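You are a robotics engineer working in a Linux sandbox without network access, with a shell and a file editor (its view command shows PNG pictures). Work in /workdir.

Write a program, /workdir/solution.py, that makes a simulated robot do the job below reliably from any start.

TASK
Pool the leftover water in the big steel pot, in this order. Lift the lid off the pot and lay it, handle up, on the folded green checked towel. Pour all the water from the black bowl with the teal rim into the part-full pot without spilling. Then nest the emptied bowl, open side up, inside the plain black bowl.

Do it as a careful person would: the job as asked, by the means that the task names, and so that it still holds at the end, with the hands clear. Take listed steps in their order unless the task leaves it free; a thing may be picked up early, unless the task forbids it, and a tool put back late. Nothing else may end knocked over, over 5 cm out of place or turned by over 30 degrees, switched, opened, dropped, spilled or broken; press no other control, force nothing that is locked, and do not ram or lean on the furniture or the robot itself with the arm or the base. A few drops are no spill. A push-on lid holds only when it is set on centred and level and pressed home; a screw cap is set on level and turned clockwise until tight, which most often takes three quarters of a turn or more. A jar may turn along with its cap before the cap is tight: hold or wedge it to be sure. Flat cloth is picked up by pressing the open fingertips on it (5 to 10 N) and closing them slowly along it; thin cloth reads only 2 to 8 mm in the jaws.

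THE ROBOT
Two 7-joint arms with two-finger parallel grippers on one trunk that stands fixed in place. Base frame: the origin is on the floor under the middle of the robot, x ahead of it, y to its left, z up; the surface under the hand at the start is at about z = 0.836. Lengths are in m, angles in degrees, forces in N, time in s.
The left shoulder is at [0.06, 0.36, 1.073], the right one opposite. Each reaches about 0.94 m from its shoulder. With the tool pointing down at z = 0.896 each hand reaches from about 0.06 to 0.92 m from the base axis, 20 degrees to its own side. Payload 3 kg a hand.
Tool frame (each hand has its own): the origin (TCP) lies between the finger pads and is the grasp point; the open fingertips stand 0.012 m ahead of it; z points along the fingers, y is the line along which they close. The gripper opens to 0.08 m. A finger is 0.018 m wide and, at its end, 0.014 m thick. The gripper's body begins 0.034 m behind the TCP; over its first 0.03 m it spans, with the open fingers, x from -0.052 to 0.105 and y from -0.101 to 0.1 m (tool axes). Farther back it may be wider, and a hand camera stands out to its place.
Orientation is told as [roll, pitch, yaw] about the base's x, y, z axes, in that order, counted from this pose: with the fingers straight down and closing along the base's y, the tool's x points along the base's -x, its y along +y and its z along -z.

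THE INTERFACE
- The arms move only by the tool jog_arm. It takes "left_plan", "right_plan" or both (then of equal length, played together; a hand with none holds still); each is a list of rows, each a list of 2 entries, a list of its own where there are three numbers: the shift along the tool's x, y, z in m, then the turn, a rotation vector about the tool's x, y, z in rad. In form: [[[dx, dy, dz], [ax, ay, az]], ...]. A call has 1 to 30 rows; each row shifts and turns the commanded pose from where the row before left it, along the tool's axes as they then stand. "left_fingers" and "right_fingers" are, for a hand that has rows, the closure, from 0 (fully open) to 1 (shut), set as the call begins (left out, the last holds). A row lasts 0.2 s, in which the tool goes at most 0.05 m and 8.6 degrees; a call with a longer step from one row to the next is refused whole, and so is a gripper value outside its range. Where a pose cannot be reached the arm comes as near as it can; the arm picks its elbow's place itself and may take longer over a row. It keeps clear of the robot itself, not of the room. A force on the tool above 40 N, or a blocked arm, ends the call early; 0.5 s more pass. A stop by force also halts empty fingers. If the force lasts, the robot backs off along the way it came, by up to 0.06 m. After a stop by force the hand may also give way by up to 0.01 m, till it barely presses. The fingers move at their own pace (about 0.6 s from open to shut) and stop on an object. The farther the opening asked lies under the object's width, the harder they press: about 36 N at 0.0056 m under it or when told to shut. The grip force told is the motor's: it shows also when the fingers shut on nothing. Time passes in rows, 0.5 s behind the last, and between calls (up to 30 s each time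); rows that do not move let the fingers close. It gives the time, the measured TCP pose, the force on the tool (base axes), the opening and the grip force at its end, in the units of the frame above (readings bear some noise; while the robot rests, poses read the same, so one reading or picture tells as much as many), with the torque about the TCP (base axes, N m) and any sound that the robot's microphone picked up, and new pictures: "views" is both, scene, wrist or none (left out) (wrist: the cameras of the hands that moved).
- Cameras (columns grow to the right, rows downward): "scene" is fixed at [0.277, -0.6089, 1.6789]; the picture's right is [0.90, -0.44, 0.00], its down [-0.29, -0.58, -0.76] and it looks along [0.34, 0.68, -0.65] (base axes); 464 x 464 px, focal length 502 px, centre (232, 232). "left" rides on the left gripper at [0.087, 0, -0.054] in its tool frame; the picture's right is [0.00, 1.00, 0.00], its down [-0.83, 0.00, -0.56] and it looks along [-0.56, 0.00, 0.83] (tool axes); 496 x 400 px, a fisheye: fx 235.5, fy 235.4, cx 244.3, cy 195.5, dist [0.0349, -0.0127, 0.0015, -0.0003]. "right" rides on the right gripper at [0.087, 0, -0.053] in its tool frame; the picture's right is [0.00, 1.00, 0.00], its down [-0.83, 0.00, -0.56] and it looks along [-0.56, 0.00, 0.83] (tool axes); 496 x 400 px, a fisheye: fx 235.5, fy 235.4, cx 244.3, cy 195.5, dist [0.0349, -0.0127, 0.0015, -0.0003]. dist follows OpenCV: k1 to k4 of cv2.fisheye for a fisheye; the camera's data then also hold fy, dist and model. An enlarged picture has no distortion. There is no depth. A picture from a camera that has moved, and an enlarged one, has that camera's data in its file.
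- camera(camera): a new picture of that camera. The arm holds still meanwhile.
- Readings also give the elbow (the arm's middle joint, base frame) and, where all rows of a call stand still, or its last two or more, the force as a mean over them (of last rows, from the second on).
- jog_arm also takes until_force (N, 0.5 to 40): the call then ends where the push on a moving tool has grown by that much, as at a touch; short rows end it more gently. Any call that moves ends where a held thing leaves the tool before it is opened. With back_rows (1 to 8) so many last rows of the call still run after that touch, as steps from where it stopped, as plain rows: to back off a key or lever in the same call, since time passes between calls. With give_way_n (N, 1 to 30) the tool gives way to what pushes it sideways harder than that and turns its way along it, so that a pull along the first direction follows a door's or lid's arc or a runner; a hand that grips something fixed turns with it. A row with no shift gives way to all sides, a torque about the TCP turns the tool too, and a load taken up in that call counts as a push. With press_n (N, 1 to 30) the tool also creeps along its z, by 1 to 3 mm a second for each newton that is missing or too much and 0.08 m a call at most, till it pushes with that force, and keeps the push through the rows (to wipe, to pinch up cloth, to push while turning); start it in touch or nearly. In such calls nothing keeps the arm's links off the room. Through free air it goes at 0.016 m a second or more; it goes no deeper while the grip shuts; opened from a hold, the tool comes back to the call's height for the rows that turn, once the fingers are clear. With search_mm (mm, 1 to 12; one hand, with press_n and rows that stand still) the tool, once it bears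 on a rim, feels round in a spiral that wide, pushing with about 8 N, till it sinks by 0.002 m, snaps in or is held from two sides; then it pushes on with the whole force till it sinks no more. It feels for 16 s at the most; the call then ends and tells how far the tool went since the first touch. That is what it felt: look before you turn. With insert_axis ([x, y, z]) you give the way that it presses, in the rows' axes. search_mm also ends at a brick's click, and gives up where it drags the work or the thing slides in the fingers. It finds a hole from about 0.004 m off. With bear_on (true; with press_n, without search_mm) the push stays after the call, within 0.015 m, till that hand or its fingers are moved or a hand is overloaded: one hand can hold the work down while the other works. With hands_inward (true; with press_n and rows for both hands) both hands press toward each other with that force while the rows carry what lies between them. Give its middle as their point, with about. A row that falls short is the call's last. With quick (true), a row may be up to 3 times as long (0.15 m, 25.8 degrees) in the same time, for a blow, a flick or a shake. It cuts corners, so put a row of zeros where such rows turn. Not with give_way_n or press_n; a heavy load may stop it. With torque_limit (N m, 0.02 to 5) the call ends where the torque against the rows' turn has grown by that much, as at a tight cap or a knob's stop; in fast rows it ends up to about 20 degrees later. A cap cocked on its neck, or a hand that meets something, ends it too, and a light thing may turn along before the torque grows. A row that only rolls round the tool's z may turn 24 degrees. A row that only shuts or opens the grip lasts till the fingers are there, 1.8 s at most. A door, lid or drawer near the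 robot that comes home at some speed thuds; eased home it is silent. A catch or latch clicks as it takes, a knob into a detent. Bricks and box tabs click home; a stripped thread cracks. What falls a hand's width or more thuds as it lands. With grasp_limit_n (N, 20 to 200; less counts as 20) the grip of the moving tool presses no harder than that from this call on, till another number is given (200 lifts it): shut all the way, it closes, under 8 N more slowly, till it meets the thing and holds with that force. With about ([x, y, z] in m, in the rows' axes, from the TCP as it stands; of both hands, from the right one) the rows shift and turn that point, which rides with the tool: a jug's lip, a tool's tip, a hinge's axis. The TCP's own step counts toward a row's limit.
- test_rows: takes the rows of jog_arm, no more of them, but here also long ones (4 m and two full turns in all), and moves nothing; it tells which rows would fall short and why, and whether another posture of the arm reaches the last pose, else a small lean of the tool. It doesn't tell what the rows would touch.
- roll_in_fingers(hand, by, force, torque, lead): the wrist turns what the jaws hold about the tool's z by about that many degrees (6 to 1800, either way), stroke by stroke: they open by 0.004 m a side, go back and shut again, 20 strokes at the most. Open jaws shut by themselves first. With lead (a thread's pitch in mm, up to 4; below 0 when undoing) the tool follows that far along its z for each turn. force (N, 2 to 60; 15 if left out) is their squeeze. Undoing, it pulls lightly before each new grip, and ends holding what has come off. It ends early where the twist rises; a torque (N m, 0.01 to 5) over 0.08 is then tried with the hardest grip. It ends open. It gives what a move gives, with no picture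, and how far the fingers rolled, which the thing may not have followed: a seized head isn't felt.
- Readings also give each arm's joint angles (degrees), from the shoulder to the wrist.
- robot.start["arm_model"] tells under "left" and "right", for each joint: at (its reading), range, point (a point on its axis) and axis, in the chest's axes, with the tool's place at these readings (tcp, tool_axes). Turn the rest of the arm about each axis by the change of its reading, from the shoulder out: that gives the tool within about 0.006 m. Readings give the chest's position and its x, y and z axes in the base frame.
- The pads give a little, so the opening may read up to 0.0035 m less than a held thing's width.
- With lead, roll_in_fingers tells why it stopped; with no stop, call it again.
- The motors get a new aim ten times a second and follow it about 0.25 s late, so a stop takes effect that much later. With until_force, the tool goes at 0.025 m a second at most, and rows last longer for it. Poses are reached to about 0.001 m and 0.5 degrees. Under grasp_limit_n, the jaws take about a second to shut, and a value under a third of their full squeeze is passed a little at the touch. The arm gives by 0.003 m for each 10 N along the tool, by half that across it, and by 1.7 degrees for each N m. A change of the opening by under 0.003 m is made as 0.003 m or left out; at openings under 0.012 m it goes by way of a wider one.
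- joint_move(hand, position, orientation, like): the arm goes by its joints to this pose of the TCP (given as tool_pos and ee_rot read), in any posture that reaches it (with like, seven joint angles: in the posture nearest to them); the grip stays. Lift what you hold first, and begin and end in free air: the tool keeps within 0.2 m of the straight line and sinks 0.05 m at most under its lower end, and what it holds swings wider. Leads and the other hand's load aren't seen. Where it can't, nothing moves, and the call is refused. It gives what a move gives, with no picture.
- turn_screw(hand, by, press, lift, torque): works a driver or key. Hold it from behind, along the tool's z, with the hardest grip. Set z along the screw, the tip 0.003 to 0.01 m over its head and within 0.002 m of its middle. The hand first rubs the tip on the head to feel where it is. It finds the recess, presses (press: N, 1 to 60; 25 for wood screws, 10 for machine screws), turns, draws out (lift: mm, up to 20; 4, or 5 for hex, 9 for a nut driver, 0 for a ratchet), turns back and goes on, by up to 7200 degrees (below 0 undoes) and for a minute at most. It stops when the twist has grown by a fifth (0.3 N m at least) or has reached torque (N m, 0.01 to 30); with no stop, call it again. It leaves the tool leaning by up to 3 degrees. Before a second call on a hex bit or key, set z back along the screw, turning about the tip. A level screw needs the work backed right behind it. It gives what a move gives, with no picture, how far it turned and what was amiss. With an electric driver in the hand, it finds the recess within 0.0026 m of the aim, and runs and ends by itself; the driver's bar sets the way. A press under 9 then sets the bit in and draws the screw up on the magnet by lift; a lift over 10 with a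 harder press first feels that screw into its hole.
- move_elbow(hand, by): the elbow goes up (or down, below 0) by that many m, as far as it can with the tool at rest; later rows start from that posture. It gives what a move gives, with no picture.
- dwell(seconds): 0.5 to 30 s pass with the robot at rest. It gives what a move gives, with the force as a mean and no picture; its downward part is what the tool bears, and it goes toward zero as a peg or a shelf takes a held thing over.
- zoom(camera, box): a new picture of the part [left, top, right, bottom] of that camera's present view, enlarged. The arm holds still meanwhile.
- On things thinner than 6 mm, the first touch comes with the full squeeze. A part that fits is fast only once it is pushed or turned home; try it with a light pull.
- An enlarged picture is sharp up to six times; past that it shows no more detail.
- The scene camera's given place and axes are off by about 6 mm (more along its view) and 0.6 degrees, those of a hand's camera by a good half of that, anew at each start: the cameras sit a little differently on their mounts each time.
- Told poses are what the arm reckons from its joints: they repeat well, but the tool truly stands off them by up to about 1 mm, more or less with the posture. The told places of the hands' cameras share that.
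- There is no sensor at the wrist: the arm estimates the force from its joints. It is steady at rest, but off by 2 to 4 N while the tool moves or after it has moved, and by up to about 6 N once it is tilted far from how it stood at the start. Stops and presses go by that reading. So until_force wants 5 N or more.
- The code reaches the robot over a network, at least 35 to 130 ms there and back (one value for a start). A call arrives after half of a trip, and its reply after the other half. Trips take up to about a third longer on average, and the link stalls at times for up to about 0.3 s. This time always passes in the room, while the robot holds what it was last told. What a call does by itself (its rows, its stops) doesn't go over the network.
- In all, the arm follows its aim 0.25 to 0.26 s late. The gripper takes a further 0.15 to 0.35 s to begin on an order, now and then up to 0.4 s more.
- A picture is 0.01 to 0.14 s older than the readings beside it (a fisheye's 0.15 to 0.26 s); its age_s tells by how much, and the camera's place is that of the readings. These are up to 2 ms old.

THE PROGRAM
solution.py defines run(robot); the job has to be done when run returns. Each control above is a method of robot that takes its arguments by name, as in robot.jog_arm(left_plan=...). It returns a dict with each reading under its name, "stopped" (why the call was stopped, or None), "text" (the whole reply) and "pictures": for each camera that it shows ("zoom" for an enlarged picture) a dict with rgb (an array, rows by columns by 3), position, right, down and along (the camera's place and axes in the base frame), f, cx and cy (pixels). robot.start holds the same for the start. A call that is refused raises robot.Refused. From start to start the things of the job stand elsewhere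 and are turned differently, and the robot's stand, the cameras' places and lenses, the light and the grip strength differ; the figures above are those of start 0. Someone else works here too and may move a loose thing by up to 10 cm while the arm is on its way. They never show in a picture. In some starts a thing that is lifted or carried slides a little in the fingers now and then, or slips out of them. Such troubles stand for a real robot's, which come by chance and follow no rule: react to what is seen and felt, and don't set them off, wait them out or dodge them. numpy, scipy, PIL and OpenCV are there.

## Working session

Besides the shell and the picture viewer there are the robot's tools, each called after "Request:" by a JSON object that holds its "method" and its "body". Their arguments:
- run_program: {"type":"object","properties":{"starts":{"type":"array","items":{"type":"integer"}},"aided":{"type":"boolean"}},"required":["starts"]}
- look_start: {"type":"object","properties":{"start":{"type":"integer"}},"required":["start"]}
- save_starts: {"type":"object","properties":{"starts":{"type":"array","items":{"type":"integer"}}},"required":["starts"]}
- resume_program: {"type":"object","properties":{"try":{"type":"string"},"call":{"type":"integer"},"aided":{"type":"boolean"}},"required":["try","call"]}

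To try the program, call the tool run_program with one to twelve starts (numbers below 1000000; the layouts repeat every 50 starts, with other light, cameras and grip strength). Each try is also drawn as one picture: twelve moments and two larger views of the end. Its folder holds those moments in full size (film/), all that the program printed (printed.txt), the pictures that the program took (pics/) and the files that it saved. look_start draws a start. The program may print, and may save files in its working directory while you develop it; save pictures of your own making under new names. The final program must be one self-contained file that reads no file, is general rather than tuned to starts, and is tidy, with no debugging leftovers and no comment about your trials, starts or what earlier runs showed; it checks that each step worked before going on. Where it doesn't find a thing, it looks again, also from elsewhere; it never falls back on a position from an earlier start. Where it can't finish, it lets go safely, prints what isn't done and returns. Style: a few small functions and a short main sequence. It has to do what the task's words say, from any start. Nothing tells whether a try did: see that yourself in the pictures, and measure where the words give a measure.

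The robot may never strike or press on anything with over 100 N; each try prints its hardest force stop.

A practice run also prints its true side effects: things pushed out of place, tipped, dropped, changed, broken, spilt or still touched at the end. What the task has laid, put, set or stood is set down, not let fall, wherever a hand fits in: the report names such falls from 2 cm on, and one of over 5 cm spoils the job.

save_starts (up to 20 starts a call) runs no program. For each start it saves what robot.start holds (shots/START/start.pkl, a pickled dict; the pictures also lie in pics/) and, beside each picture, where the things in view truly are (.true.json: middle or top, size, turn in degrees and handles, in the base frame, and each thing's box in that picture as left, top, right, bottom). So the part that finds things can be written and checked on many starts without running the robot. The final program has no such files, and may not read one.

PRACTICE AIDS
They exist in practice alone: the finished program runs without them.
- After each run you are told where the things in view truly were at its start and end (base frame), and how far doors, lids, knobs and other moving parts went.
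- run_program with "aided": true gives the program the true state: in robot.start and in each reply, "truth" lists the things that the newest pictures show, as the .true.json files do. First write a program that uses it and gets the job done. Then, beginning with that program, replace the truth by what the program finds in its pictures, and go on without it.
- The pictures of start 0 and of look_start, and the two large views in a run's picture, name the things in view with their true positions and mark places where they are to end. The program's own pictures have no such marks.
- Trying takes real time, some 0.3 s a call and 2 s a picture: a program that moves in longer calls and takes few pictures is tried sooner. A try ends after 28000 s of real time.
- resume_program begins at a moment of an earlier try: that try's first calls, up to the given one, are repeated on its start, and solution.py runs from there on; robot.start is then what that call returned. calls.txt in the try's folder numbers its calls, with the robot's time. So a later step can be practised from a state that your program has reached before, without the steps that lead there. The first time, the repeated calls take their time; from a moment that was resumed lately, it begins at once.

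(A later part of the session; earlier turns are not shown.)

```bash
cd /workdir && sed -n 1,470p solution.py
```

```text
"""Lay the pot's lid on the towel, pour the teal-rimmed bowl into the pot, nest it in the black bowl.

Lengths are in metres and angles in degrees, in the robot's base frame. A "key" is a pose written as
[x, y, z, yaw, tilt_x, tilt_y]. A "grip" is the tool's pose in the frame of what the keys move, and a
"hold" is {arm: grip} for the arms that move it.
"""
import itertools

import cv2
import numpy as np
from scipy.optimize import least_squares
from scipy.spatial import cKDTree
from scipy.spatial.transform import Rotation, Slerp

TABLE = 0.836
BOWL_R, BOWL_H = 0.083, 0.065
LID_R, LID_EDGE, LID_BAR = 0.131, 0.008, 0.030     # radius; heights of its edge and handle bar over its foot
POT_R, POT_EARS_R, POT_RIM, POT_TOP = 0.128, 0.165, TABLE + 0.173, TABLE + 0.211
TOWEL_SIDE, TOWEL_TOP = 0.16, TABLE + 0.017
RIM = TABLE + BOWL_H                               # height of a standing bowl's rim
HIGH = POT_TOP + 0.03                              # height at which fingers or the lid clear the pot
BOWL_HIGH = POT_TOP + 0.025 + BOWL_H               # height of the rim of a bowl that clears the pot
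NEST_TILT = (0, -20)                               # the slant at which a held bowl goes into the other
YAWS = np.arange(-180, 180, 15)


class Failed(Exception):
    """A step cannot be finished as it was begun."""


# ---------------------------------------------------------------- poses

def heading(angle):
    """The level unit vector of a bearing."""
    return np.array([np.cos(np.radians(angle)), np.sin(np.radians(angle))])


def bearing(vector):
    return np.degrees(np.arctan2(vector[..., 1], vector[..., 0]))


def wrap(angle):
    return (angle + 180) % 360 - 180


def apart(a, b):
    """The distance between places, seen from above."""
    return np.linalg.norm(a[..., :2] - b[..., :2], axis=-1)


def key(xy, z, yaw, tilt=(0, 0)):
    return np.array([*xy[:2], z, yaw, *tilt], float)


def raised(pose, by):
    return pose + [0, 0, by, 0, 0, 0]


def between(start, end, count):
    """Evenly spaced keys, turning the short way round."""
    return np.linspace(start, key(end, end[2], start[3] + wrap(end[3] - start[3]), end[4:]), count)


def matrix(keys):
    """4x4 poses of keys: tilted about a level axis, then turned about the vertical."""
    flat = np.reshape(keys, (-1, 6))
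    tilt = Rotation.from_rotvec(np.pad(flat[:, 4:], ((0, 0), (0, 1))), degrees=True)
    poses = np.tile(np.eye(4), (len(flat), 1, 1))
    poses[:, :3, :3] = (Rotation.from_euler("z", flat[:, 3:4], degrees=True) * tilt).as_matrix()
    poses[:, :3, 3] = flat[:, :3]
    return poses.reshape(np.shape(keys)[:-1] + (4, 4))


def as_key(pose):
    """The inverse of matrix, for one pose."""
    up = pose[2, :3]
    axis = np.array([up[1], -up[0], 0])
    tilt = axis / (np.linalg.norm(axis) + 1e-12) * np.degrees(np.arccos(np.clip(up[2], -1, 1)))
    level = pose[:3, :3] @ Rotation.from_rotvec(-tilt, degrees=True).as_matrix()
    return np.array([*pose[:3, 3], bearing(level[:, 0]), *tilt[:2]])


def turned(pose, by):
    """The key turned about its own upright axis."""
    return as_key(matrix(pose) @ matrix(key((0, 0), 0, by)))


def over(pose):
    """The key from which a thing is come down on, and to which the lid is lifted: clear of the pot, if askew too."""
    lean = matrix(pose)[:2, 2]
    return key(pose[:2] + 0.03 * lean, HIGH + LID_R * np.linalg.norm(lean), pose[3], pose[4:])


def circle(keys, radius, z, count):
    """Points round a circle in the frame of each key."""
    points = np.c_[radius * heading(np.arange(count) * 360 / count).T, np.full(count, z), np.ones(count)]
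    return np.swapaxes(matrix(keys) @ points.T, -1, -2)[..., :3]


def rigid(shift, turn=(0, 0, 0)):
    """The 4x4 pose of a shift and a rotation vector (radians)."""
    pose = np.eye(4)
    pose[:3, :3], pose[:3, 3] = Rotation.from_rotvec(turn).as_matrix(), shift
    return pose


def difference(a, b):
    """The shift and the rotation vector (radians) that lead from pose a to pose b, in a's axes."""
    step = np.linalg.inv(a) @ b
    return step[..., :3, 3], Rotation.from_matrix(step[..., :3, :3]).as_rotvec()


FREE = np.diag([-1.0, 1.0, -1.0, 1.0])                       # an empty hand, fingers straight down
LOOKOUT = matrix(key((0.02, 0), 0.42, 0, (0, 20))) @ FREE    # the hand's camera high over a place
WATCH = matrix(key((-0.17, 0), 0.27, 0)) @ FREE              # the hand's camera over and beside a place

# Where the pouring hand and the helping hand take a bowl's wall (origin amid the rim), leaning as it does there.
POURING = matrix(key((0.0705, 0), -0.025, 0, (0, 25)))
HELPING = matrix(key((-0.0755, 0), -0.015, 180, (0, 35)))


def astride(wall, flip):
    """The grip on that place of a bowl's wall; flip, 90 or -90, tells which finger is inside."""
    return wall @ matrix(key((0, 0), 0, flip)) @ FREE


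def lid_grip(tilt):
    """The grip on the lid (origin under its foot, x along the handle), leaning by `tilt`."""
    return matrix(key((0, 0), LID_BAR - 0.004, 0, tilt)) @ FREE


def backed(hold, by=0.06):
    """The same hold with the tools drawn back along their fingers."""
    return {arm: grip @ rigid([0, 0, -by]) for arm, grip in hold.items()}


# ---------------------------------------------------------------- seeing

PIXEL = 0.002     # scale of the top views, in which round things are circles


class View:
    """A hand camera's picture in log colours, freed of its cast and exposure."""

    def __init__(self, picture):
        self.camera = picture
        self.axes = np.array([picture["right"], picture["down"], picture["along"]])
        colours = np.log(picture["rgb"].astype(np.float32) + 8)
        middle = colours[:len(colours) * 3 // 5, 60:-60].reshape(-1, 3)
        self.colours = colours - np.median(middle - middle[:, 1:2], 0) - np.median(middle[:, 1])
        glare = picture["rgb"][..., 0] > 190     # the hue of what is nearly white is not to be trusted
        self.colours[glare] = self.colours[glare].mean(-1, keepdims=True)

    def project(self, points):
        """The pixels (column, row) where points show, and which of them are in clear view."""
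        camera, (rows, columns, _) = self.camera, self.colours.shape
        x, y, depth = np.moveaxis((points - camera["position"]) @ self.axes.T, -1, 0)
        off = np.hypot(x, y) + 1e-9
        angle = np.arctan2(off, depth)
        spread = angle * np.polyval([*camera["dist"][::-1], 1], angle ** 2) / off
        u, v = camera["cx"] + camera["f"] * spread * x, camera["cy"] + camera["fy"] * spread * y
        clear = (angle < 1.02) & (y < 0.55 * depth)     # the lens is dark beyond; the hand fills the bottom
        return np.stack([u, v], -1), clear & (u > 1) & (u < columns - 2) & (v > 1) & (v < rows - 2)

    def sample(self, places, z, frame=np.zeros(6)):
        """The colours of a 2D array of places at height z, in the frame of a key, and which of them are in view."""
        points = np.dstack([places, np.full(places.shape[:2], z)]) @ matrix(frame)[:3, :3].T + frame[:3]
        pixels, seen = self.project(points)
        return cv2.remap(self.colours, pixels.astype(np.float32), None, cv2.INTER_CUBIC), seen


def grid(half):
    """The offsets of a square top view's pixels from its middle."""
    steps = np.arange(-round(half / PIXEL), round(half / PIXEL) + 1) * PIXEL
    return np.stack(np.meshgrid(steps, steps, indexing="ij"), -1)


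def blur(image, width):
    return cv2.GaussianBlur(image.astype(np.float32), (0, 0), width / PIXEL)


def match(image, kernel):
    return cv2.filter2D(image.astype(np.float32), -1, kernel.astype(np.float32), borderType=cv2.BORDER_CONSTANT)


def ring(radius, width=0.0016, lobes=0):
    """A kernel that averages along a circle; with lobes, weighted by the circle's normal to that power."""
    offsets = grid(radius + 3 * width) @ [1, 1j]
    weights = np.exp(-0.5 * ((np.abs(offsets) - radius) / width) ** 2)
    return weights / weights.sum() * (np.exp(1j * lobes * np.angle(offsets)) if lobes else 1)


def slopes(colours, seen):
    """Brightness gradients as complex numbers, scaled so that any clear edge has a length near 1."""
    along_x, along_y = np.gradient(blur(colours.mean(-1), 0.0016))
    slope = (along_x + 1j * along_y) * (blur(seen, 0.003) > 0.98)
    return slope / np.hypot(np.abs(slope), 0.02 + 0.5 * blur(np.abs(slope), 0.005))


def outline(slope, radius, lobes):
    """How much of a circle round each place runs along edges: of either kind (2 lobes), or dark inside (1)."""
    kernel = ring(radius, lobes=lobes)
    return match((slope ** lobes).real, kernel.real) + match((slope ** lobes).imag, kernel.imag)


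def tealness(colours, seen):
    """0 to 1: more green than red, and about as much blue as green."""
    over_red, over_blue = colours[..., 1] - colours[..., 0], colours[..., 1] - colours[..., 2]
    return np.clip((over_red - 0.05) / 0.1, 0, 1) * (np.abs(over_blue + 0.03) < 0.04 + 0.4 * over_red) * seen


def score_teal(view, places, z):
    """Scores each place as the middle of a thin teal ring."""
    teal = tealness(*view.sample(places, z - 0.004))
    beside = np.maximum(match(teal, ring(BOWL_R - 0.02)), match(teal, ring(BOWL_R + 0.015)))
    return match(blur(teal, 0.002), ring(BOWL_R - 0.0025)) - beside


def score_black(view, places, z):
    """Scores a dark disc of a bowl's size that has no teal rim."""
    colours, seen = view.sample(places, z - 0.001)
    slope = slopes(colours, seen)
    pale = match((colours.mean(-1) > 0.2) & seen, ring(0.05, 0.012))
    teal = match(tealness(colours, seen), ring(BOWL_R - 0.003))
    return np.minimum(outline(slope, BOWL_R, 1), outline(slope, BOWL_R, 2)) - teal - 0.5 * pale


def score_lid(view, places, z):
    """Scores a bright disc of the lid's size."""
    colours, seen = view.sample(places, z + LID_EDGE)
    slope = slopes(colours, seen)
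    dark = match((colours.mean(-1) < -0.2) & seen, ring(0.09, 0.012))
    return (outline(slope, LID_R, 2) - outline(slope, LID_R, 1)) / 2 - 0.5 * dark


def score_pot(view, places, z):
    """Scores the pot by the outline of its lid or by its thin, bright rim."""
    colours, seen = view.sample(places, z)
    ridges = cv2.morphologyEx(blur(colours.mean(-1), 0.001), cv2.MORPH_TOPHAT, np.ones((7, 7)))
    ridges = np.clip(ridges / 0.25 - 0.2, 0, 1) * seen * (1 - tealness(colours, seen))
    beside = (match(ridges, ring(POT_R - 0.016)) + match(ridges, ring(POT_R + 0.012))) / 2
    return np.maximum(score_lid(view, places, z), match(ridges, ring(POT_R - 0.002)) - beside)


def score_towel(view, places, z):
    """Scores the share of a square that shows green checks; the dark table counts against it, a lid does not."""
    colours, seen = view.sample(places, z - 0.008)
    green = (colours[..., 1] - np.maximum(colours[..., 0], colours[..., 2]) > 0.12) & seen
    cloth = cv2.morphologyEx((blur(green, 0.003) > 0.5).astype(np.uint8), cv2.MORPH_CLOSE, np.ones((13, 13)))
    votes, offsets = np.where(cloth, 1, -0.5 * (colours.mean(-1) < 0)) * seen, grid(0.75 * TOWEL_SIDE)
    squares = [np.maximum(abs(offsets @ heading(a)), abs(offsets @ heading(a + 90))) < TOWEL_SIDE / 2
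               for a in range(0, 90, 6)]
    return np.max([match(votes, square / square.sum()) for square in squares], axis=0)


def peak(score, view, near, reach, z):
    """The best score within reach of a place, and where it is to a fraction of a pixel."""
    offsets = grid(reach + 0.15)
    scores = np.where(np.abs(offsets).max(-1) <= reach, score(view, near[:2] + offsets, z), -1)
    top = np.unravel_index(np.argmax(scores), scores.shape)
    close = np.linalg.norm(offsets - offsets[top], axis=-1) < 2.5 * PIXEL
    weights = np.maximum(scores[close] - 0.85 * scores[top], 1e-9)
    return scores[top], near[:2] + weights @ offsets[close] / weights.sum()


def locate(score, view, near, reach, z):
    """As peak, but then also a little higher and lower, since the camera's own height is not exact."""
    _, near = peak(score, view, near, reach, z)
    fits = [(*peak(score, view, near, 0.05, z + rise), rise) for rise in np.arange(-0.012, 0.013, 0.003)]
    return max(fits, key=lambda fit: fit[0] * (1 - 10 * abs(fit[2])))[:2]


def rim_pose(view, guess):
    """The key of the teal rim near a guess, fitted to the picture, and the share of it that shows as teal."""
    colours = cv2.GaussianBlur(view.colours, (0, 0), 1)
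    teal = tealness(colours - [0, 0.03, 0.03], view.camera["rgb"][..., 1] > 40) > 0.5
    depth = cv2.distanceTransform(teal.astype(np.uint8), cv2.DIST_L2, 5)
    spine = np.argwhere(teal & (depth >= cv2.dilate(depth, np.ones((3, 3))) - 0.5))[:, ::-1]

    def pose(fit):
        return guess + np.insert(fit, 3, 0) * [1, 1, 1, 0, 600, 600]

    def pixels(fit):
        return view.project(circle(pose(fit), BOWL_R - 0.0015, -0.003, 720))[0]

    fit = np.zeros(5)
    for scale in np.ptp(pixels(fit), axis=0).max() * np.array([0.06, 0.02, 0.008]):
        near = spine[cKDTree(pixels(fit)).query(spine)[0] < 4 * scale]
        if len(near) < 50:
            return guess, 0
        fit = least_squares(lambda fit: cKDTree(pixels(fit)).query(near)[0], fit,
                            loss="cauchy", f_scale=scale, x_scale=0.01, max_nfev=30).x
    return pose(fit), np.mean(cKDTree(np.argwhere(teal)[:, ::-1]).query(pixels(fit))[0] < 3)


def along_handle(view, lid):
    """The lid's key, turned so that x runs along the bar in its middle, whose edges all run one way."""
    offsets = grid(0.04)
    along_x, along_y = np.gradient(blur(view.sample(offsets, LID_BAR, lid)[0].mean(-1), 0.0016))
    middle = np.linalg.norm(offsets, axis=-1) < 0.022
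    return turned(lid, np.degrees(np.angle(-np.sum((along_x + 1j * along_y)[middle] ** 2))) / 2)


def edge_map(view, pot):
    """A picture's edges as vectors at twice their direction, without those of the pot's rim."""
    slope = slopes(view.colours, np.ones(view.colours.shape[:2])) ** 2
    rim = view.project(circle(key(pot, POT_RIM, 0), POT_R - 0.002, 0, 72))[0]
    return cv2.polylines(np.dstack([slope.real, slope.imag]), [rim.astype(np.int32)], True, (0, 0), 9)


def outline_share(view, edges, lids):
    """For each key of the lid, how much of its outline runs along edges."""
    pixels, seen = view.project(circle(lids, LID_R, LID_EDGE, 48))
    runs = np.angle((np.roll(pixels, 1, 1) - np.roll(pixels, -1, 1)) @ [1j, 1])
    columns, rows = np.moveaxis(np.rint(pixels * seen[..., None]).astype(int), -1, 0)
    return np.mean(-(edges[rows, columns] @ [1, 1j] * np.exp(-2j * runs)).real * seen, axis=1)


def lid_pose(views, pot, side):
    """The key that best fits a lid askew on the pot or leaning at that side of it, and how well it does.

    Of many poses in which it could rest, the best are kept and varied, against ever sharper edges.
    """
    chance, count = np.random.default_rng(0), 60000
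    places = pot + chance.uniform(0, 0.3, (count, 1)) * heading(side) + chance.uniform(-0.08, 0.08, (count, 2))
    on_pot = apart(places, pot) < 0.15
    tilts = np.where(on_pot, 25, 95) * np.sqrt(chance.random(count))
    heights = np.where(on_pot, POT_RIM + 0.035 * chance.random(count), TABLE + LID_R * heading(tilts)[1])
    lids = np.c_[places, heights, np.zeros(count), (tilts * heading(chance.uniform(0, 360, count))).T]
    edges = {view: edge_map(view, pot) for view in views}
    for width in 4, 3, 2, 1.5, 1, 0.7, 0.5:
        shares = np.mean([outline_share(view, blur(edges[view], width * PIXEL), lids) for view in views], axis=0)
        kept = lids[np.argsort(-shares)[:int(50 * width)]]
        spread = width * np.array([0.0012, 0.0012, 0.0012, 0, 0.6, 0.6])
        lids = np.vstack([kept, *chance.normal(kept, spread, (30, *kept.shape))])
    return kept[0], shares.max()


def wall_line(view, pot, angles):
    """The line behind the pot where the dark table ends at the lighter wall: support, bearing and offset."""
    offsets, along, lines = np.arange(POT_R, 0.5, PIXEL), np.arange(-0.9, 0.9, 0.012), []
    for angle in angles:
        places = pot + offsets[:, None, None] * heading(angle) + along[:, None] * heading(angle + 90)
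        colours, seen = view.sample(places, TABLE)
        light = colours.mean(-1)
        fine, broad = (np.roll(light, -n, 0) - np.roll(light, n, 0) for n in (1, 6))
        support = (np.clip(np.minimum(2 * fine, broad), -0.1, 0.4) * seen * np.roll(seen, -6, 0))[6:-6].sum(1)
        lines.append((support.max(), angle, pot @ heading(angle) + offsets[6 + np.argmax(support)]))
    return max(lines)


# ---------------------------------------------------------------- arms

# Balls (x, y, z, radius) that cover the fingers, the hand, its camera and the wrist, in the tool's frame.
HAND_BALLS = np.array(
    [(x, y, z, 0.012) for x in (-0.022, 0.022) for y in (-0.09, -0.045, 0, 0.045, 0.09) for z in (-0.045, -0.09)]
    + [(0, -0.027, 0, 0.008), (0, 0.027, 0, 0.008), (0.09, 0, -0.06, 0.028), (-0.03, 0, -0.07, 0.03)]
    + [(0, 0, -0.14, 0.055), (0, 0, -0.2, 0.06), (0, 0, -0.25, 0.06)])


class Arm:
    """One arm: its readings, the pose it was last told, and its kinematics for planning."""

    def __init__(self, cell, side):
        self.cell, self.side = cell, side
        model, chest = cell.readings["arm_model"][side], cell.readings["chest position"]
        self.at, self.range, self.axes = (np.array(model[name]) for name in ("at", "range", "axis"))
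        self.points, self.tcp = np.add(model["point"], chest), np.add(model["tcp"], chest)
        self.tool_axes = np.array(model["tool_axes"]).T
        self.shoulder = self.points[0]
        self.outward = np.sign(self.shoulder[1])
        self.aim = self.tool()

    def reading(self, name):
        return np.array(self.cell.readings[f"{self.side}_{name}"])

    def tool(self):
        """The measured pose of the tool."""
        turn = Rotation.from_euler("xyz", self.reading("ee_rot"), degrees=True)
        return rigid(self.reading("tool_pos"), turn.as_rotvec()) @ FREE

    def where(self, grip=FREE):
        """The key of what is held by that grip."""
        return as_key(self.aim @ np.linalg.inv(grip))

    def is_at(self, pose):
        shift, turn = difference(pose, self.tool())
        return np.linalg.norm(shift) < 0.008 and np.linalg.norm(turn) < 0.06

    def grips(self):
        """Whether the jaws press on something as thin as a bowl's wall or the lid's handle."""
        return 0.0012 < self.reading("width") < 0.012 and self.reading("grip_force") > 5

    def reckon(self, rows, trust):
        """Carries the told pose on by the rows, then draws it toward the measured one."""
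        for shift, turn in rows:
            self.aim = self.aim @ rigid(shift, turn)
        trust = trust if self.is_at(self.aim) else 1
        self.aim = self.aim @ rigid(*trust * np.array(difference(self.aim, self.tool())))

    def chain(self, joints):
        """Joint axes, joint places and tool poses for many sets of joint angles."""
        turn, shift = np.tile(np.eye(3), (len(joints), 1, 1)), np.zeros((len(joints), 3))
        axes, points = [], []
        for axis, point, angle in zip(self.axes, self.points, (joints - self.at).T):
            axes.append(turn @ axis)
            points.append(turn @ point + shift)
            turn = turn @ Rotation.from_rotvec(np.outer(angle, axis), degrees=True).as_matrix()
            shift = points[-1] - turn @ point
        tools = np.tile(np.eye(4), (len(joints), 1, 1))
        tools[:, :3, :3], tools[:, :3, 3] = turn @ self.tool_axes, turn @ self.tcp + shift
        return np.stack(axes, 1), np.stack(points, 1), tools

    def solve(self, joints, goals, rounds):
        """Damped least-squares inverse kinematics; gives the joints and how far the tools stay off."""
        middle, half = self.range.mean(1), np.ptp(self.range, axis=1) / 2
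        for _ in range(rounds):
            axes, points, tools = self.chain(joints)
            twist = Rotation.from_matrix(goals[:, :3, :3] @ tools[:, :3, :3].transpose(0, 2, 1)).as_rotvec()
            miss = np.hstack([goals[:, :3, 3] - tools[:, :3, 3], 0.3 * twist])
            jacobian = np.concatenate([np.cross(axes, tools[:, None, :3, 3] - points), 0.3 * axes], 2)
            ease = -0.15 * ((joints - middle) / half) ** 5 - 0.15 * np.radians(joints) * [0, 0, 1, 0, 0, 0, 0]
            rest = miss - np.einsum("nj,njk->nk", ease, jacobian)
            pull = np.linalg.solve(jacobian.transpose(0, 2, 1) @ jacobian + 2e-4 * np.eye(6), rest[..., None])
            step = np.degrees(ease + (jacobian @ pull)[..., 0])
            step *= 20 / np.maximum(np.abs(step).max(1, keepdims=True), 20)
            joints = np.clip(joints + step, *self.range.T)
        return joints, np.linalg.norm(miss, axis=1)

    def natural(self, tools):
        """The joints, elbow up, for tools that point roughly down."""
        swing = bearing(tools[:, :3, 3] - self.shoulder)
        joints = np.tile([0.0, 0, 0, 110, 0, 70, 0], (len(tools), 1))
        joints[:, 0] = -self.outward * swing
        middle = self.range[6].mean()
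        joints[:, 6] = middle + wrap(self.outward * (bearing(-tools[:, :3, 0]) - swing) - middle)
        return self.solve(joints, tools, 20)[0]

    def follow(self, tools, from_here):
        """For ways (n, steps, 4, 4): the joints along them, and ratings of their margins (1 is ample)."""
        joints = np.tile(self.reading("joint angles"), (len(tools), 1)) if from_here else self.natural(tools[:, 0])
        course, ratings = [], []
        for goals in tools.transpose(1, 0, 2, 3):
            joints, miss = self.solve(joints, goals, 6)
            margin = np.minimum(joints - self.range[:, 0], self.range[:, 1] - joints).min(1)
            stretch, fold = joints[:, 3] - 30, joints[:, 5]
            ratings.append(np.min([margin / 20, stretch / 20, fold / 20, 2.5 - miss / 0.002], axis=0))
            course.append(joints)
        return np.stack(course, 1), np.stack(ratings, 1)

    def balls(self, joints):
        """Centres and radii of balls that cover the hand, wrist, forearm and elbow."""
        _, points, tools = self.chain(joints)
        hand = np.einsum("nij,bj->nbi", tools[:, :3, :3], HAND_BALLS[:, :3]) + tools[:, None, :3, 3]
        share = np.linspace(0, 1, 5)[:, None]
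        forearm = points[:, None, 3] * share + points[:, None, 5] * (1 - share)
        return np.concatenate([hand, forearm], 1), np.r_[HAND_BALLS[:, 3], 0.09, 0.085, 0.07, 0.07, 0.08]


class Cell:
    """The robot, and what is known of the things round it."""

    SHAPES = {"pot": [(POT_EARS_R, POT_TOP)], "teal bowl": [(BOWL_R, RIM)], "black bowl": [(BOWL_R, RIM)],
              "lid": [(LID_R, TOWEL_TOP + 0.012), (0.05, TOWEL_TOP + 0.034)]}     # upright cylinders: radius, top

    def __init__(self, robot):
        self.robot, self.readings = robot, dict(robot.start)
        self.arms = [Arm(self, "left"), Arm(self, "right")]
        self.places = {}                  # the lid has a place of its own once it is off the pot
        self.wall = None                  # its normal and offset
```

```bash
cd /workdir && sed -n 470,722p solution.py; echo ...; sed -n 784,943p solution.py
```

```text
        self.wall = None                  # its normal and offset
        self.handle = 0                   # bearing of the lid's handle
        self.uncovered = None             # where the pot stood when its lid was lifted
        self.hold, self.rest = {}, None   # what grips the thing in hand, and a key where that can be put down

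    def call(self, name, **arguments):
        try:
            reply = getattr(self.robot, name)(**arguments)
        except self.robot.Refused as refusal:
            raise Failed(f"{name} was refused: {refusal}") from refusal
        self.readings.update(reply)
        return reply

    def other(self, arm):
        return self.arms[arm is self.arms[0]]

    def arm_for(self, place):
        return min(self.arms, key=lambda arm: apart(arm.shoulder, place))

    def room(self, centres, radii, skip):
        """The least gap between balls and the table, the wall, the trunk and the things not skipped."""
        posts = [(self.places[name], *shape) for name, shapes in self.SHAPES.items() for shape in shapes
                 if name in self.places and name not in skip]
        posts += [(arm.shoulder, 0.11, arm.shoulder[2]) for arm in self.arms] + [(np.array([-0.16, 0]), 0.04, 2)]
        gaps = [centres[..., 2] - TABLE] + ([self.wall[1] - centres[..., :2] @ self.wall[0]] if self.wall else [])
        for place, radius, top in posts:
            out, over = apart(centres, place) - radius, centres[..., 2] - top
            gaps.append(np.hypot(np.maximum(out, 0), np.maximum(over, 0)) + np.minimum(np.maximum(out, over), 0))
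        return (np.min(gaps, axis=0) - radii).min(-1)


def rate(hold, ways, skip=(), from_here=False):
    """Rates ways (n, steps, 6) by joint margins and room: 1 is ample, under 0 will not do.

    Of good ways, those that begin nearer the present joint angles rate a little higher.
    """
    ways = np.array(ways)
    ratings, bodies, turning = [], [], 0
    for arm, grip in hold.items():
        course, margins = arm.follow(matrix(ways) @ grip, from_here)
        centres, radii = arm.balls(course.reshape(-1, 7))
        ratings += [margins.ravel(), arm.cell.room(centres, radii, skip) / 0.02]
        bodies.append(centres)
        turning += np.linalg.norm(course[:, 0] - arm.reading("joint angles"), axis=1) / len(hold)
    if from_here:
        idle = arm.cell.other(arm)
        bodies.append(idle.balls(idle.reading("joint angles")[None])[0])
    for one, two in itertools.permutations(bodies, 2):
        gaps = np.linalg.norm(one[:, radii > 0.04, None] - two[:, None], axis=-1) - radii[radii > 0.04, None] - radii
        ratings.append(gaps.min((1, 2)) / 0.02 - 1)
    ratings = np.clip(np.min(ratings, axis=0), -10, 2).reshape(len(ways), -1)
    return np.minimum(ratings.min(1), 0.9) + 0.1 * ratings.mean(1) - 0.05 - turning / 1500


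def best(hold, ways, skip=(), cost=0, from_here=False):
    """The highest rating less cost, and the way that has it."""
    merits = rate(hold, ways, skip, from_here) - cost
    return merits.max(), ways[np.argmax(merits)]


# ---------------------------------------------------------------- moving

def jog(arms, rows, closure=None, **options):
    """Plays one list of rows for each arm; gives why the call stopped, or None."""
    for arm, plan in zip(arms, rows):
        options[f"{arm.side}_plan"] = np.asarray(plan).tolist()
        if closure is not None:
            options[f"{arm.side}_fingers"] = closure
    reply = arms[0].cell.call("jog_arm", **options)
    cut_short = reply["stopped"] or "out of reach" in reply["text"]
    for arm, plan in zip(arms, rows):
        arm.reckon(plan, 1 if cut_short else 0.25 if len(arms) == 1 and closure is None else 0)
    return reply["stopped"]


def set_jaws(arms, width):
    jog(list(arms), np.zeros((len(arms), 1, 2, 3)), 1 - width / 0.08)


def glide(tracks, speed=0.2, spin=35.0, **options):
    """Moves tools along tracks {arm: poses} in smooth strokes of that top pace; gives why it stopped, or None."""
    steps = [np.linalg.norm(difference(poses[:-1], poses[1:]), axis=-1) for poses in tracks.values()]
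    times = np.max([np.maximum(length / speed, np.degrees(angle) / spin) for length, angle in steps], axis=0)
    clock = np.r_[0, np.cumsum(times + 1e-9)]
    strokes = int(np.ceil(clock[-1] / 3.95))
    share = np.linspace(0, 1, max(2, int(np.ceil(7.5 * clock[-1] / strokes))) + 1)
    for stroke in range(strokes):
        moments = np.minimum((stroke + share ** 2 * (3 - 2 * share)) / strokes, 1) * clock[-1]
        rows = []
        for poses in tracks.values():
            turns = Slerp(clock, Rotation.from_matrix(poses[:, :3, :3]))(moments)
            places = np.stack([np.interp(moments, clock, column) for column in poses[:, :3, 3].T], 1)
            back = turns[:-1].inv()
            rows.append(np.stack([back.apply(np.diff(places, axis=0)), (back * turns[1:]).as_rotvec()], 1))
        stopped = jog(list(tracks), rows, **options)
        if stopped:
            return stopped
    return None


def move(hold, keys, **options):
    """Moves a hold through the keys, making up once for any shortfall; a touch that was asked for ends it."""
    for way in (keys, keys[-1:]):
        tracks = {}
        for arm, grip in hold.items():
            corners = [arm.where(grip), *way]
            tracks[arm] = matrix(np.vstack([between(a, b, 12) for a, b in zip(corners, corners[1:])])) @ grip
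        stopped = glide(tracks, **options)
        if not all(arm.grips() for arm in hold if arm in arm.cell.hold):
            raise Failed("what was held has left the fingers")
        if stopped and "until_force" not in options:
            raise Failed(stopped)
        if stopped or all(arm.is_at(poses[-1]) for arm, poses in tracks.items()):
            return
    raise Failed("an arm did not get where it was sent")


def travel(hold, goal, **options):
    """Takes one hand to a key through free air, by the best of a few detours and either way round."""
    (arm, grip), = hold.items()
    start, ways, costs = arm.where(grip), [], []
    for turns, late, up, draw in itertools.product((-360, 0, 360), (0, 0.5), (0, 0.1), (0, 0.25)):
        end = key(goal, goal[2], start[3] + wrap(goal[3] - start[3]) + turns, goal[4:])
        middle = end + (0.5 - late) * (start - end)
        middle[:2] += draw * (arm.shoulder - middle[:3])[:2]
        middle[2] = (start[2] + end[2]) / 2 + up
        ways.append(np.vstack([np.linspace(start, middle, 9)[1:], np.linspace(middle, end, 9)[1:]]))
        costs.append(abs(end[3] - start[3]) / 900 + 0.4 * late + 2 * up + draw)
    move(hold, best(hold, ways, cost=np.array(costs), from_here=True)[1], **options)


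def park(arm):
    """Takes an empty hand out of the way."""
    travel({arm: FREE}, key(arm.shoulder[:2] + 0.36 * heading(30 * arm.outward), 1.25, 0))


# ---------------------------------------------------------------- finding

# For each thing: how a view is scored for it, at what height, and the least scores that count near its last
# place and anywhere. Near its last place, a corner of the towel that peeps from under the lid is enough.
LOOKS = {"pot": (score_pot, POT_RIM, 0.27, 0.4), "lid": (score_lid, TOWEL_TOP, 0.35, 0.45),
         "towel": (score_towel, TOWEL_TOP, 0.012, 0.5), "teal bowl": (score_teal, RIM, 0.2, 0.3),
         "black bowl": (score_black, RIM, 0.27, 0.4)}
AHEAD, AHEAD_REACH = np.array([0.8, 0.1]), 0.62     # the square in front of the robot that is searched
STANDPOINTS = np.array([(0.42, 0.4), (0.42, 0.05), (0.42, -0.25), (0.62, 0.25), (0.42, 0.62)])


def look(arm):
    return View(arm.cell.call("camera", camera=arm.side)["pictures"][arm.side])


def look_from(hold, place, z, facing=None):
    """Takes a hand's camera to a place, facing about that bearing or as suits the arm, and looks."""
    (arm, _), = hold.items()
    cost = 0 if facing is None else np.abs(wrap(YAWS - facing)) / 100
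    travel(hold, best(hold, [[key(place, z, yaw)] for yaw in YAWS], cost=cost, from_here=True)[1][0])
    return look(arm)


def notice(cell, name, views, anywhere=False):
    """Looks for a thing round its last place, or anywhere; notes it and tells whether it showed."""
    score, z, least, sure = LOOKS[name]
    near, reach, least = (AHEAD, AHEAD_REACH, sure) if anywhere else (cell.places[name], 0.13, least)
    merit, place, view = max(((*locate(score, view, near, reach, z), view) for view in views), key=lambda fit: fit[0])
    if merit >= least:
        cell.places[name] = place
        if name == ("lid" if "lid" in cell.places else "pot"):
            cell.handle = along_handle(view, key(place, z, 0))[3]
    return merit >= least


def find(cell, name, view):
    """Finds a thing again in a view, and gives how far it is from its last place."""
    last = cell.places[name]
    if not notice(cell, name, [view]):
        raise Failed(f"the {name} is not to be seen where it was")
    return apart(cell.places[name], last)


def survey(cell):
    """Looks over the table from one standpoint after another until every thing in sight has been found."""
    left, right = cell.arms
    views = [look(left), look(right)]
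    park(right)
    views.append(look_from({left: LOOKOUT}, STANDPOINTS[0], TABLE))
    cell.places.pop("lid", None)
    missing = set(LOOKS)
    for place in STANDPOINTS[1:]:
        views.append(look_from({left: LOOKOUT}, place, TABLE))
        missing = {name for name in missing if not notice(cell, name, views, anywhere=True)}
        if missing in ({"lid"}, {"towel"}, set()):     # the lid may be on the pot, or on the towel
            break
    if missing - {"lid"} - set(cell.places):
        raise Failed(f"not found: {', '.join(missing - {'lid'})}")
    if cell.wall is None:
        _, angle, offset = max(wall_line(view, cell.places["pot"], np.arange(-75, 76)) for view in views)
        cell.wall = (heading(angle), offset)


def seek_fallen(cell):
    """The key of the lid if it has fallen on or against the pot on its way to the towel, else None."""
    pot, side = cell.uncovered, bearing(cell.places["towel"] - cell.uncovered)
    arm = cell.arm_for(pot + 0.24 * heading(side))
    park(cell.other(arm))
    views = [look_from({arm: WATCH}, pot + out * heading(side), POT_RIM, side + turn)
             for out, turn in ((0.06, 235), (0, 195), (0.14, 165))]
    lid, share = lid_pose(views, pot, side)
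    if share < 0.43:
        return None
    cell.places["pot"] = pot     # a lid askew misleads the survey about both
    cell.places.pop("lid", None)
    up = matrix(lid)[:3, 2]
    lid[:3] += 0.004 * up        # too deep a grip would leave the handle loose behind the pads
    return along_handle(min(views, key=lambda view: up @ view.camera["along"]), lid)


# ---------------------------------------------------------------- planning

def column(xy, first, last, yaw):
    """A way straight up or down."""
    return np.linspace(key(xy, first, yaw), key(xy, last, yaw), 4)


def clearance(cell, places, skip):
    """How far places are from the wall and from the outlines of all things but one."""
    gaps = [apart(places, cell.places[name]) - shapes[0][0] for name, shapes in cell.SHAPES.items()
            if name in cell.places and name != skip]
    return np.min([cell.wall[1] - places @ cell.wall[0], *gaps], axis=0)


def lid_spot(cell, arm, draw):
    """The free place for the lid, which is wider than the towel, nearest the towel's middle drawn toward an arm."""
    aim = cell.places["towel"] + draw * heading(bearing(arm.shoulder[:2] - cell.places["towel"]))
    spots = aim + grid(0.06).reshape(-1, 2)
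    lacking = np.maximum(LID_R + 0.012 - clearance(cell, spots, "lid"), 0)
    return spots[np.argmin(apart(spots, aim) + 10 * lacking)]


def plan_lid(cell, lid):
    """For the lid at that key: the hold, the key to take it at and the key to lay it at."""
    takes = [np.linspace(end, over(end), 4) for end in (lid, turned(lid, 180))]
    under = ["pot" if apart(lid, cell.places["pot"]) < POT_EARS_R else "lid"]
    tilts, plans = itertools.product((-15, 0, 15), (-30, -15, 0, 15)), []
    for arm, tilt, draw in itertools.product(cell.arms, tilts, (0, 0.02)):
        hold, spot = {arm: lid_grip(tilt)}, lid_spot(cell, arm, draw)
        taken = np.minimum(rate(hold, takes, under), rate(backed(hold), takes, under) + 0.5)
        laid, lay = best(hold, [column(spot, TOWEL_TOP, HIGH + 0.02, yaw) for yaw in YAWS], ["lid"])
        merit = min(taken.max(), laid) - np.hypot(*tilt) / 40 - 40 * draw
        plans.append((merit, hold, takes[taken.argmax()][0], lay[0]))
    return max(plans, key=lambda plan: plan[0])[1:]


def pour_ways(pot):
...
    ways = [np.linspace(key(black, RIM + 0.02, yaw, NEST_TILT), key(black, BOWL_HIGH, yaw), 4) for yaw in YAWS]
    beyond = np.maximum(heading(YAWS - bearing(black - arm.shoulder[:2]))[0], 0)
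    return best(hold, ways, ["black bowl"], 0.2 * beyond)[1][0, 3]


# ---------------------------------------------------------------- handling

def shut(arm, grip):
    """Shuts the jaws, and notes the grip if they have met something."""
    set_jaws([arm], 0)
    if not arm.grips():
        raise Failed("the fingers shut on nothing")
    arm.cell.hold[arm] = grip


def close_on(hold, pose):
    """Moves the open fingers round a thing at that key and grips it."""
    (arm, grip), = hold.items()
    move(backed(hold), [pose], speed=0.12)
    move(hold, [pose], speed=0.04, until_force=9)
    if not arm.is_at(matrix(pose) @ grip):
        raise Failed("the fingers met something on their way")
    shut(arm, grip)


def sight(hold, name, pose):
    """Looks at the thing that is about to be taken at that key, and gives the key where it is."""
    (arm, _), = hold.items()
    if find(arm.cell, name, look(arm)) > 0.03:
        raise Failed(f"the {name} has been moved")
    turn = 0 if name == "teal bowl" else wrap(2 * (arm.cell.handle - pose[3])) / 2
    return key(arm.cell.places[name], pose[2], pose[3] + turn, pose[4:])


def take(cell, hold, name, pose):
    """Comes down on a thing that is expected at that key, looking for it on the way, and grips it."""
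    set_jaws(hold, 0.04)
    travel(backed(hold), over(pose))
    cell.rest = sight(hold, name, pose)
    if name == "teal bowl":     # unlike the lid, it fits the picture from close by too
        move(backed(hold), [cell.rest], speed=0.12)
        cell.rest = sight(hold, name, cell.rest)
    close_on(hold, cell.rest)
    if name != "pot":
        del cell.places[name]


def gauge(cell, view):
    """Gives the key of the bowl in the hand, having corrected the grip if enough of the rim shows to tell it."""
    (arm, grip), = cell.hold.items()
    pose, shown = rim_pose(view, arm.where(grip))
    if shown > 0.4:
        cell.hold[arm] = np.linalg.inv(matrix(pose)) @ arm.tool()
    return arm.where(cell.hold[arm])


def lower(hold, pose):
    """Brings what is held down to that key, or until it is borne."""
    move(hold, [raised(pose, 0.025)], speed=0.12)
    move(hold, [raised(pose, -0.005)], speed=0.02, until_force=6)


def release(hold, width, by=0.06):
    """Opens the jaws and draws the fingers straight back."""
    set_jaws(hold, width)
    for arm, grip in list(hold.items()):
        del arm.cell.hold[arm]
        move(backed({arm: grip}, by), [arm.where(grip)], speed=0.05)


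def rise(arm):
    """Takes an empty hand straight up until it is higher than the pot."""
    here = arm.where()
    if here[2] < HIGH:
        move({arm: FREE}, [key(here, HIGH + 0.03, here[3], here[4:])])


def clear_hands(cell):
    """Puts down what is still held where it can rest, and parks both hands."""
    hold = cell.hold = {arm: grip for arm, grip in cell.hold.items() if arm.grips()}
    if hold:
        arm, grip = next(iter(hold.items()))
        here = arm.where(grip)
        if apart(here, cell.rest) > 0.02:
            top = max(here[2], HIGH + cell.rest[2] - TABLE)
            move(hold, [key(here, top, here[3]), key(cell.rest, top, cell.rest[3])], speed=0.07, spin=15)
        lower(hold, cell.rest)
        release(hold, 0.03)
    for arm in cell.arms:
        rise(arm)
        park(arm)
    set_jaws(cell.arms, 0.08)


# ---------------------------------------------------------------- the job

def lift_lid(cell):
    """Lifts the lid off the pot, or from where it has come to lie; gives the key to lay it at."""
    name = "lid" if "lid" in cell.places else "pot"
    place = cell.places[name]
    z = POT_RIM if name == "pot" else TOWEL_TOP if apart(place, cell.places["towel"]) < 0.2 else TABLE
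    hold, taken, laid = plan_lid(cell, key(place, z, cell.handle))
    park(cell.other(*hold))
    take(cell, hold, name, taken)
    cell.uncovered = cell.places["pot"]
    move(hold, [over(cell.rest)], speed=0.05)
    return laid


def lift_fallen(cell, lid):
    """Lifts the lid from that key, however it leans; gives the key to lay it at."""
    hold, taken, cell.rest = plan_lid(cell, lid)
    if rate(backed(hold), [[taken]], ["pot"])[0] < -0.7:
        raise Failed("there is no room for a hand at the lid's handle")
    park(cell.other(*hold))
    set_jaws(hold, 0.04)
    travel(backed(hold), over(taken))
    close_on(hold, taken)
    move(hold, [over(taken)], speed=0.05)
    return cell.rest


def lay_lid(cell):
    """Lays the lid on the towel, and sees from above that it lies there."""
    fallen = None if cell.uncovered is None else seek_fallen(cell)
    laid = lift_lid(cell) if fallen is None else lift_fallen(cell, fallen)
    hold = dict(cell.hold)
    (arm, _), = hold.items()
    travel(hold, over(laid), speed=0.14)
    cell.rest = laid
    lower(hold, laid)
    release(hold, 0.04)
    cell.places["lid"] = laid[:2]
    rise(arm)
    view, meant = look(arm), apart(laid, cell.places["towel"])
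    find(cell, "lid", view)
    notice(cell, "towel", [view])     # it only shows if the lid is off its middle
    if apart(cell.places["lid"], cell.places["towel"]) > meant + 0.03:
        raise Failed("the lid does not lie amid the towel")


def take_in_both_hands(cell, main):
    """Grips the teal bowl, first sliding it to where both hands have room if need be; gives the way to the pot."""
    teal, helper = cell.places["teal bowl"], cell.other(main)
    both, way = plan_carry(cell, main)
    hold, helping = {main: both[main]}, {helper: both[helper]}
    slides = [np.vstack([column(teal, HIGH, RIM, yaw), between(key(teal, RIM, yaw), way[0], 6)]) for yaw in YAWS]
    start = best(hold, slides, ["teal bowl"], np.abs(wrap(YAWS - way[0, 3])) / 200)[1][3]
    park(helper)
    take(cell, hold, "teal bowl", start)
    if apart(start, way[0]) > 0.01 or start[3] != way[0, 3]:
        move(hold, [raised(cell.rest, 0.003), raised(way[0], 0.003), way[0]], speed=0.06, spin=20)
        cell.rest = way[0]
    set_jaws(helping, 0.04)
    travel(backed(helping), raised(cell.rest, 0.04))
    close_on(helping, cell.rest)
    return way


def pour_water(cell):
```

```bash
cd /workdir && cmp solution.py dev/final_069.py && echo unchanged; grep -nE "open\(|truth|imwrite|\.save|pickle" solution.py; cat runs/0{69,70,71,72,73}_*/printed.txt | wc -c; python3 -c "
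from PIL import Image
ims=[Image.open(f'runs/{d}/film.png').crop((120,600,520,1000)) for d in ('073_start322','073_start323','071_start302','072_start310')]
c=Image.new('RGB',(1600,400))
for i,m in enumerate(ims): c.paste(m,(400*i,0))
c.save('dev/t.png')"
```

```text
unchanged
0
```

View /workdir/dev/t.png

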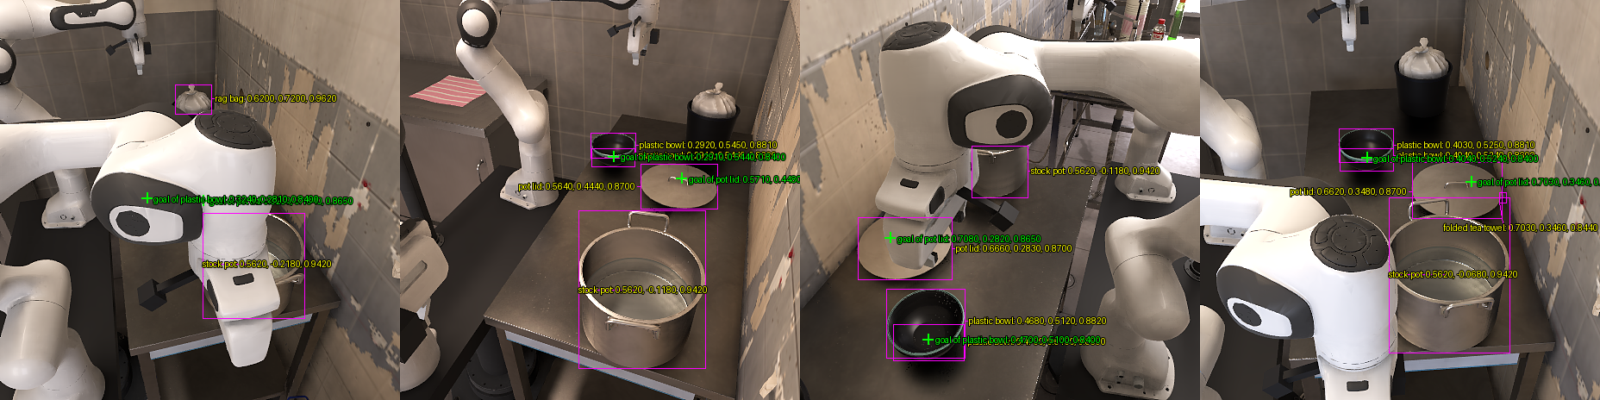

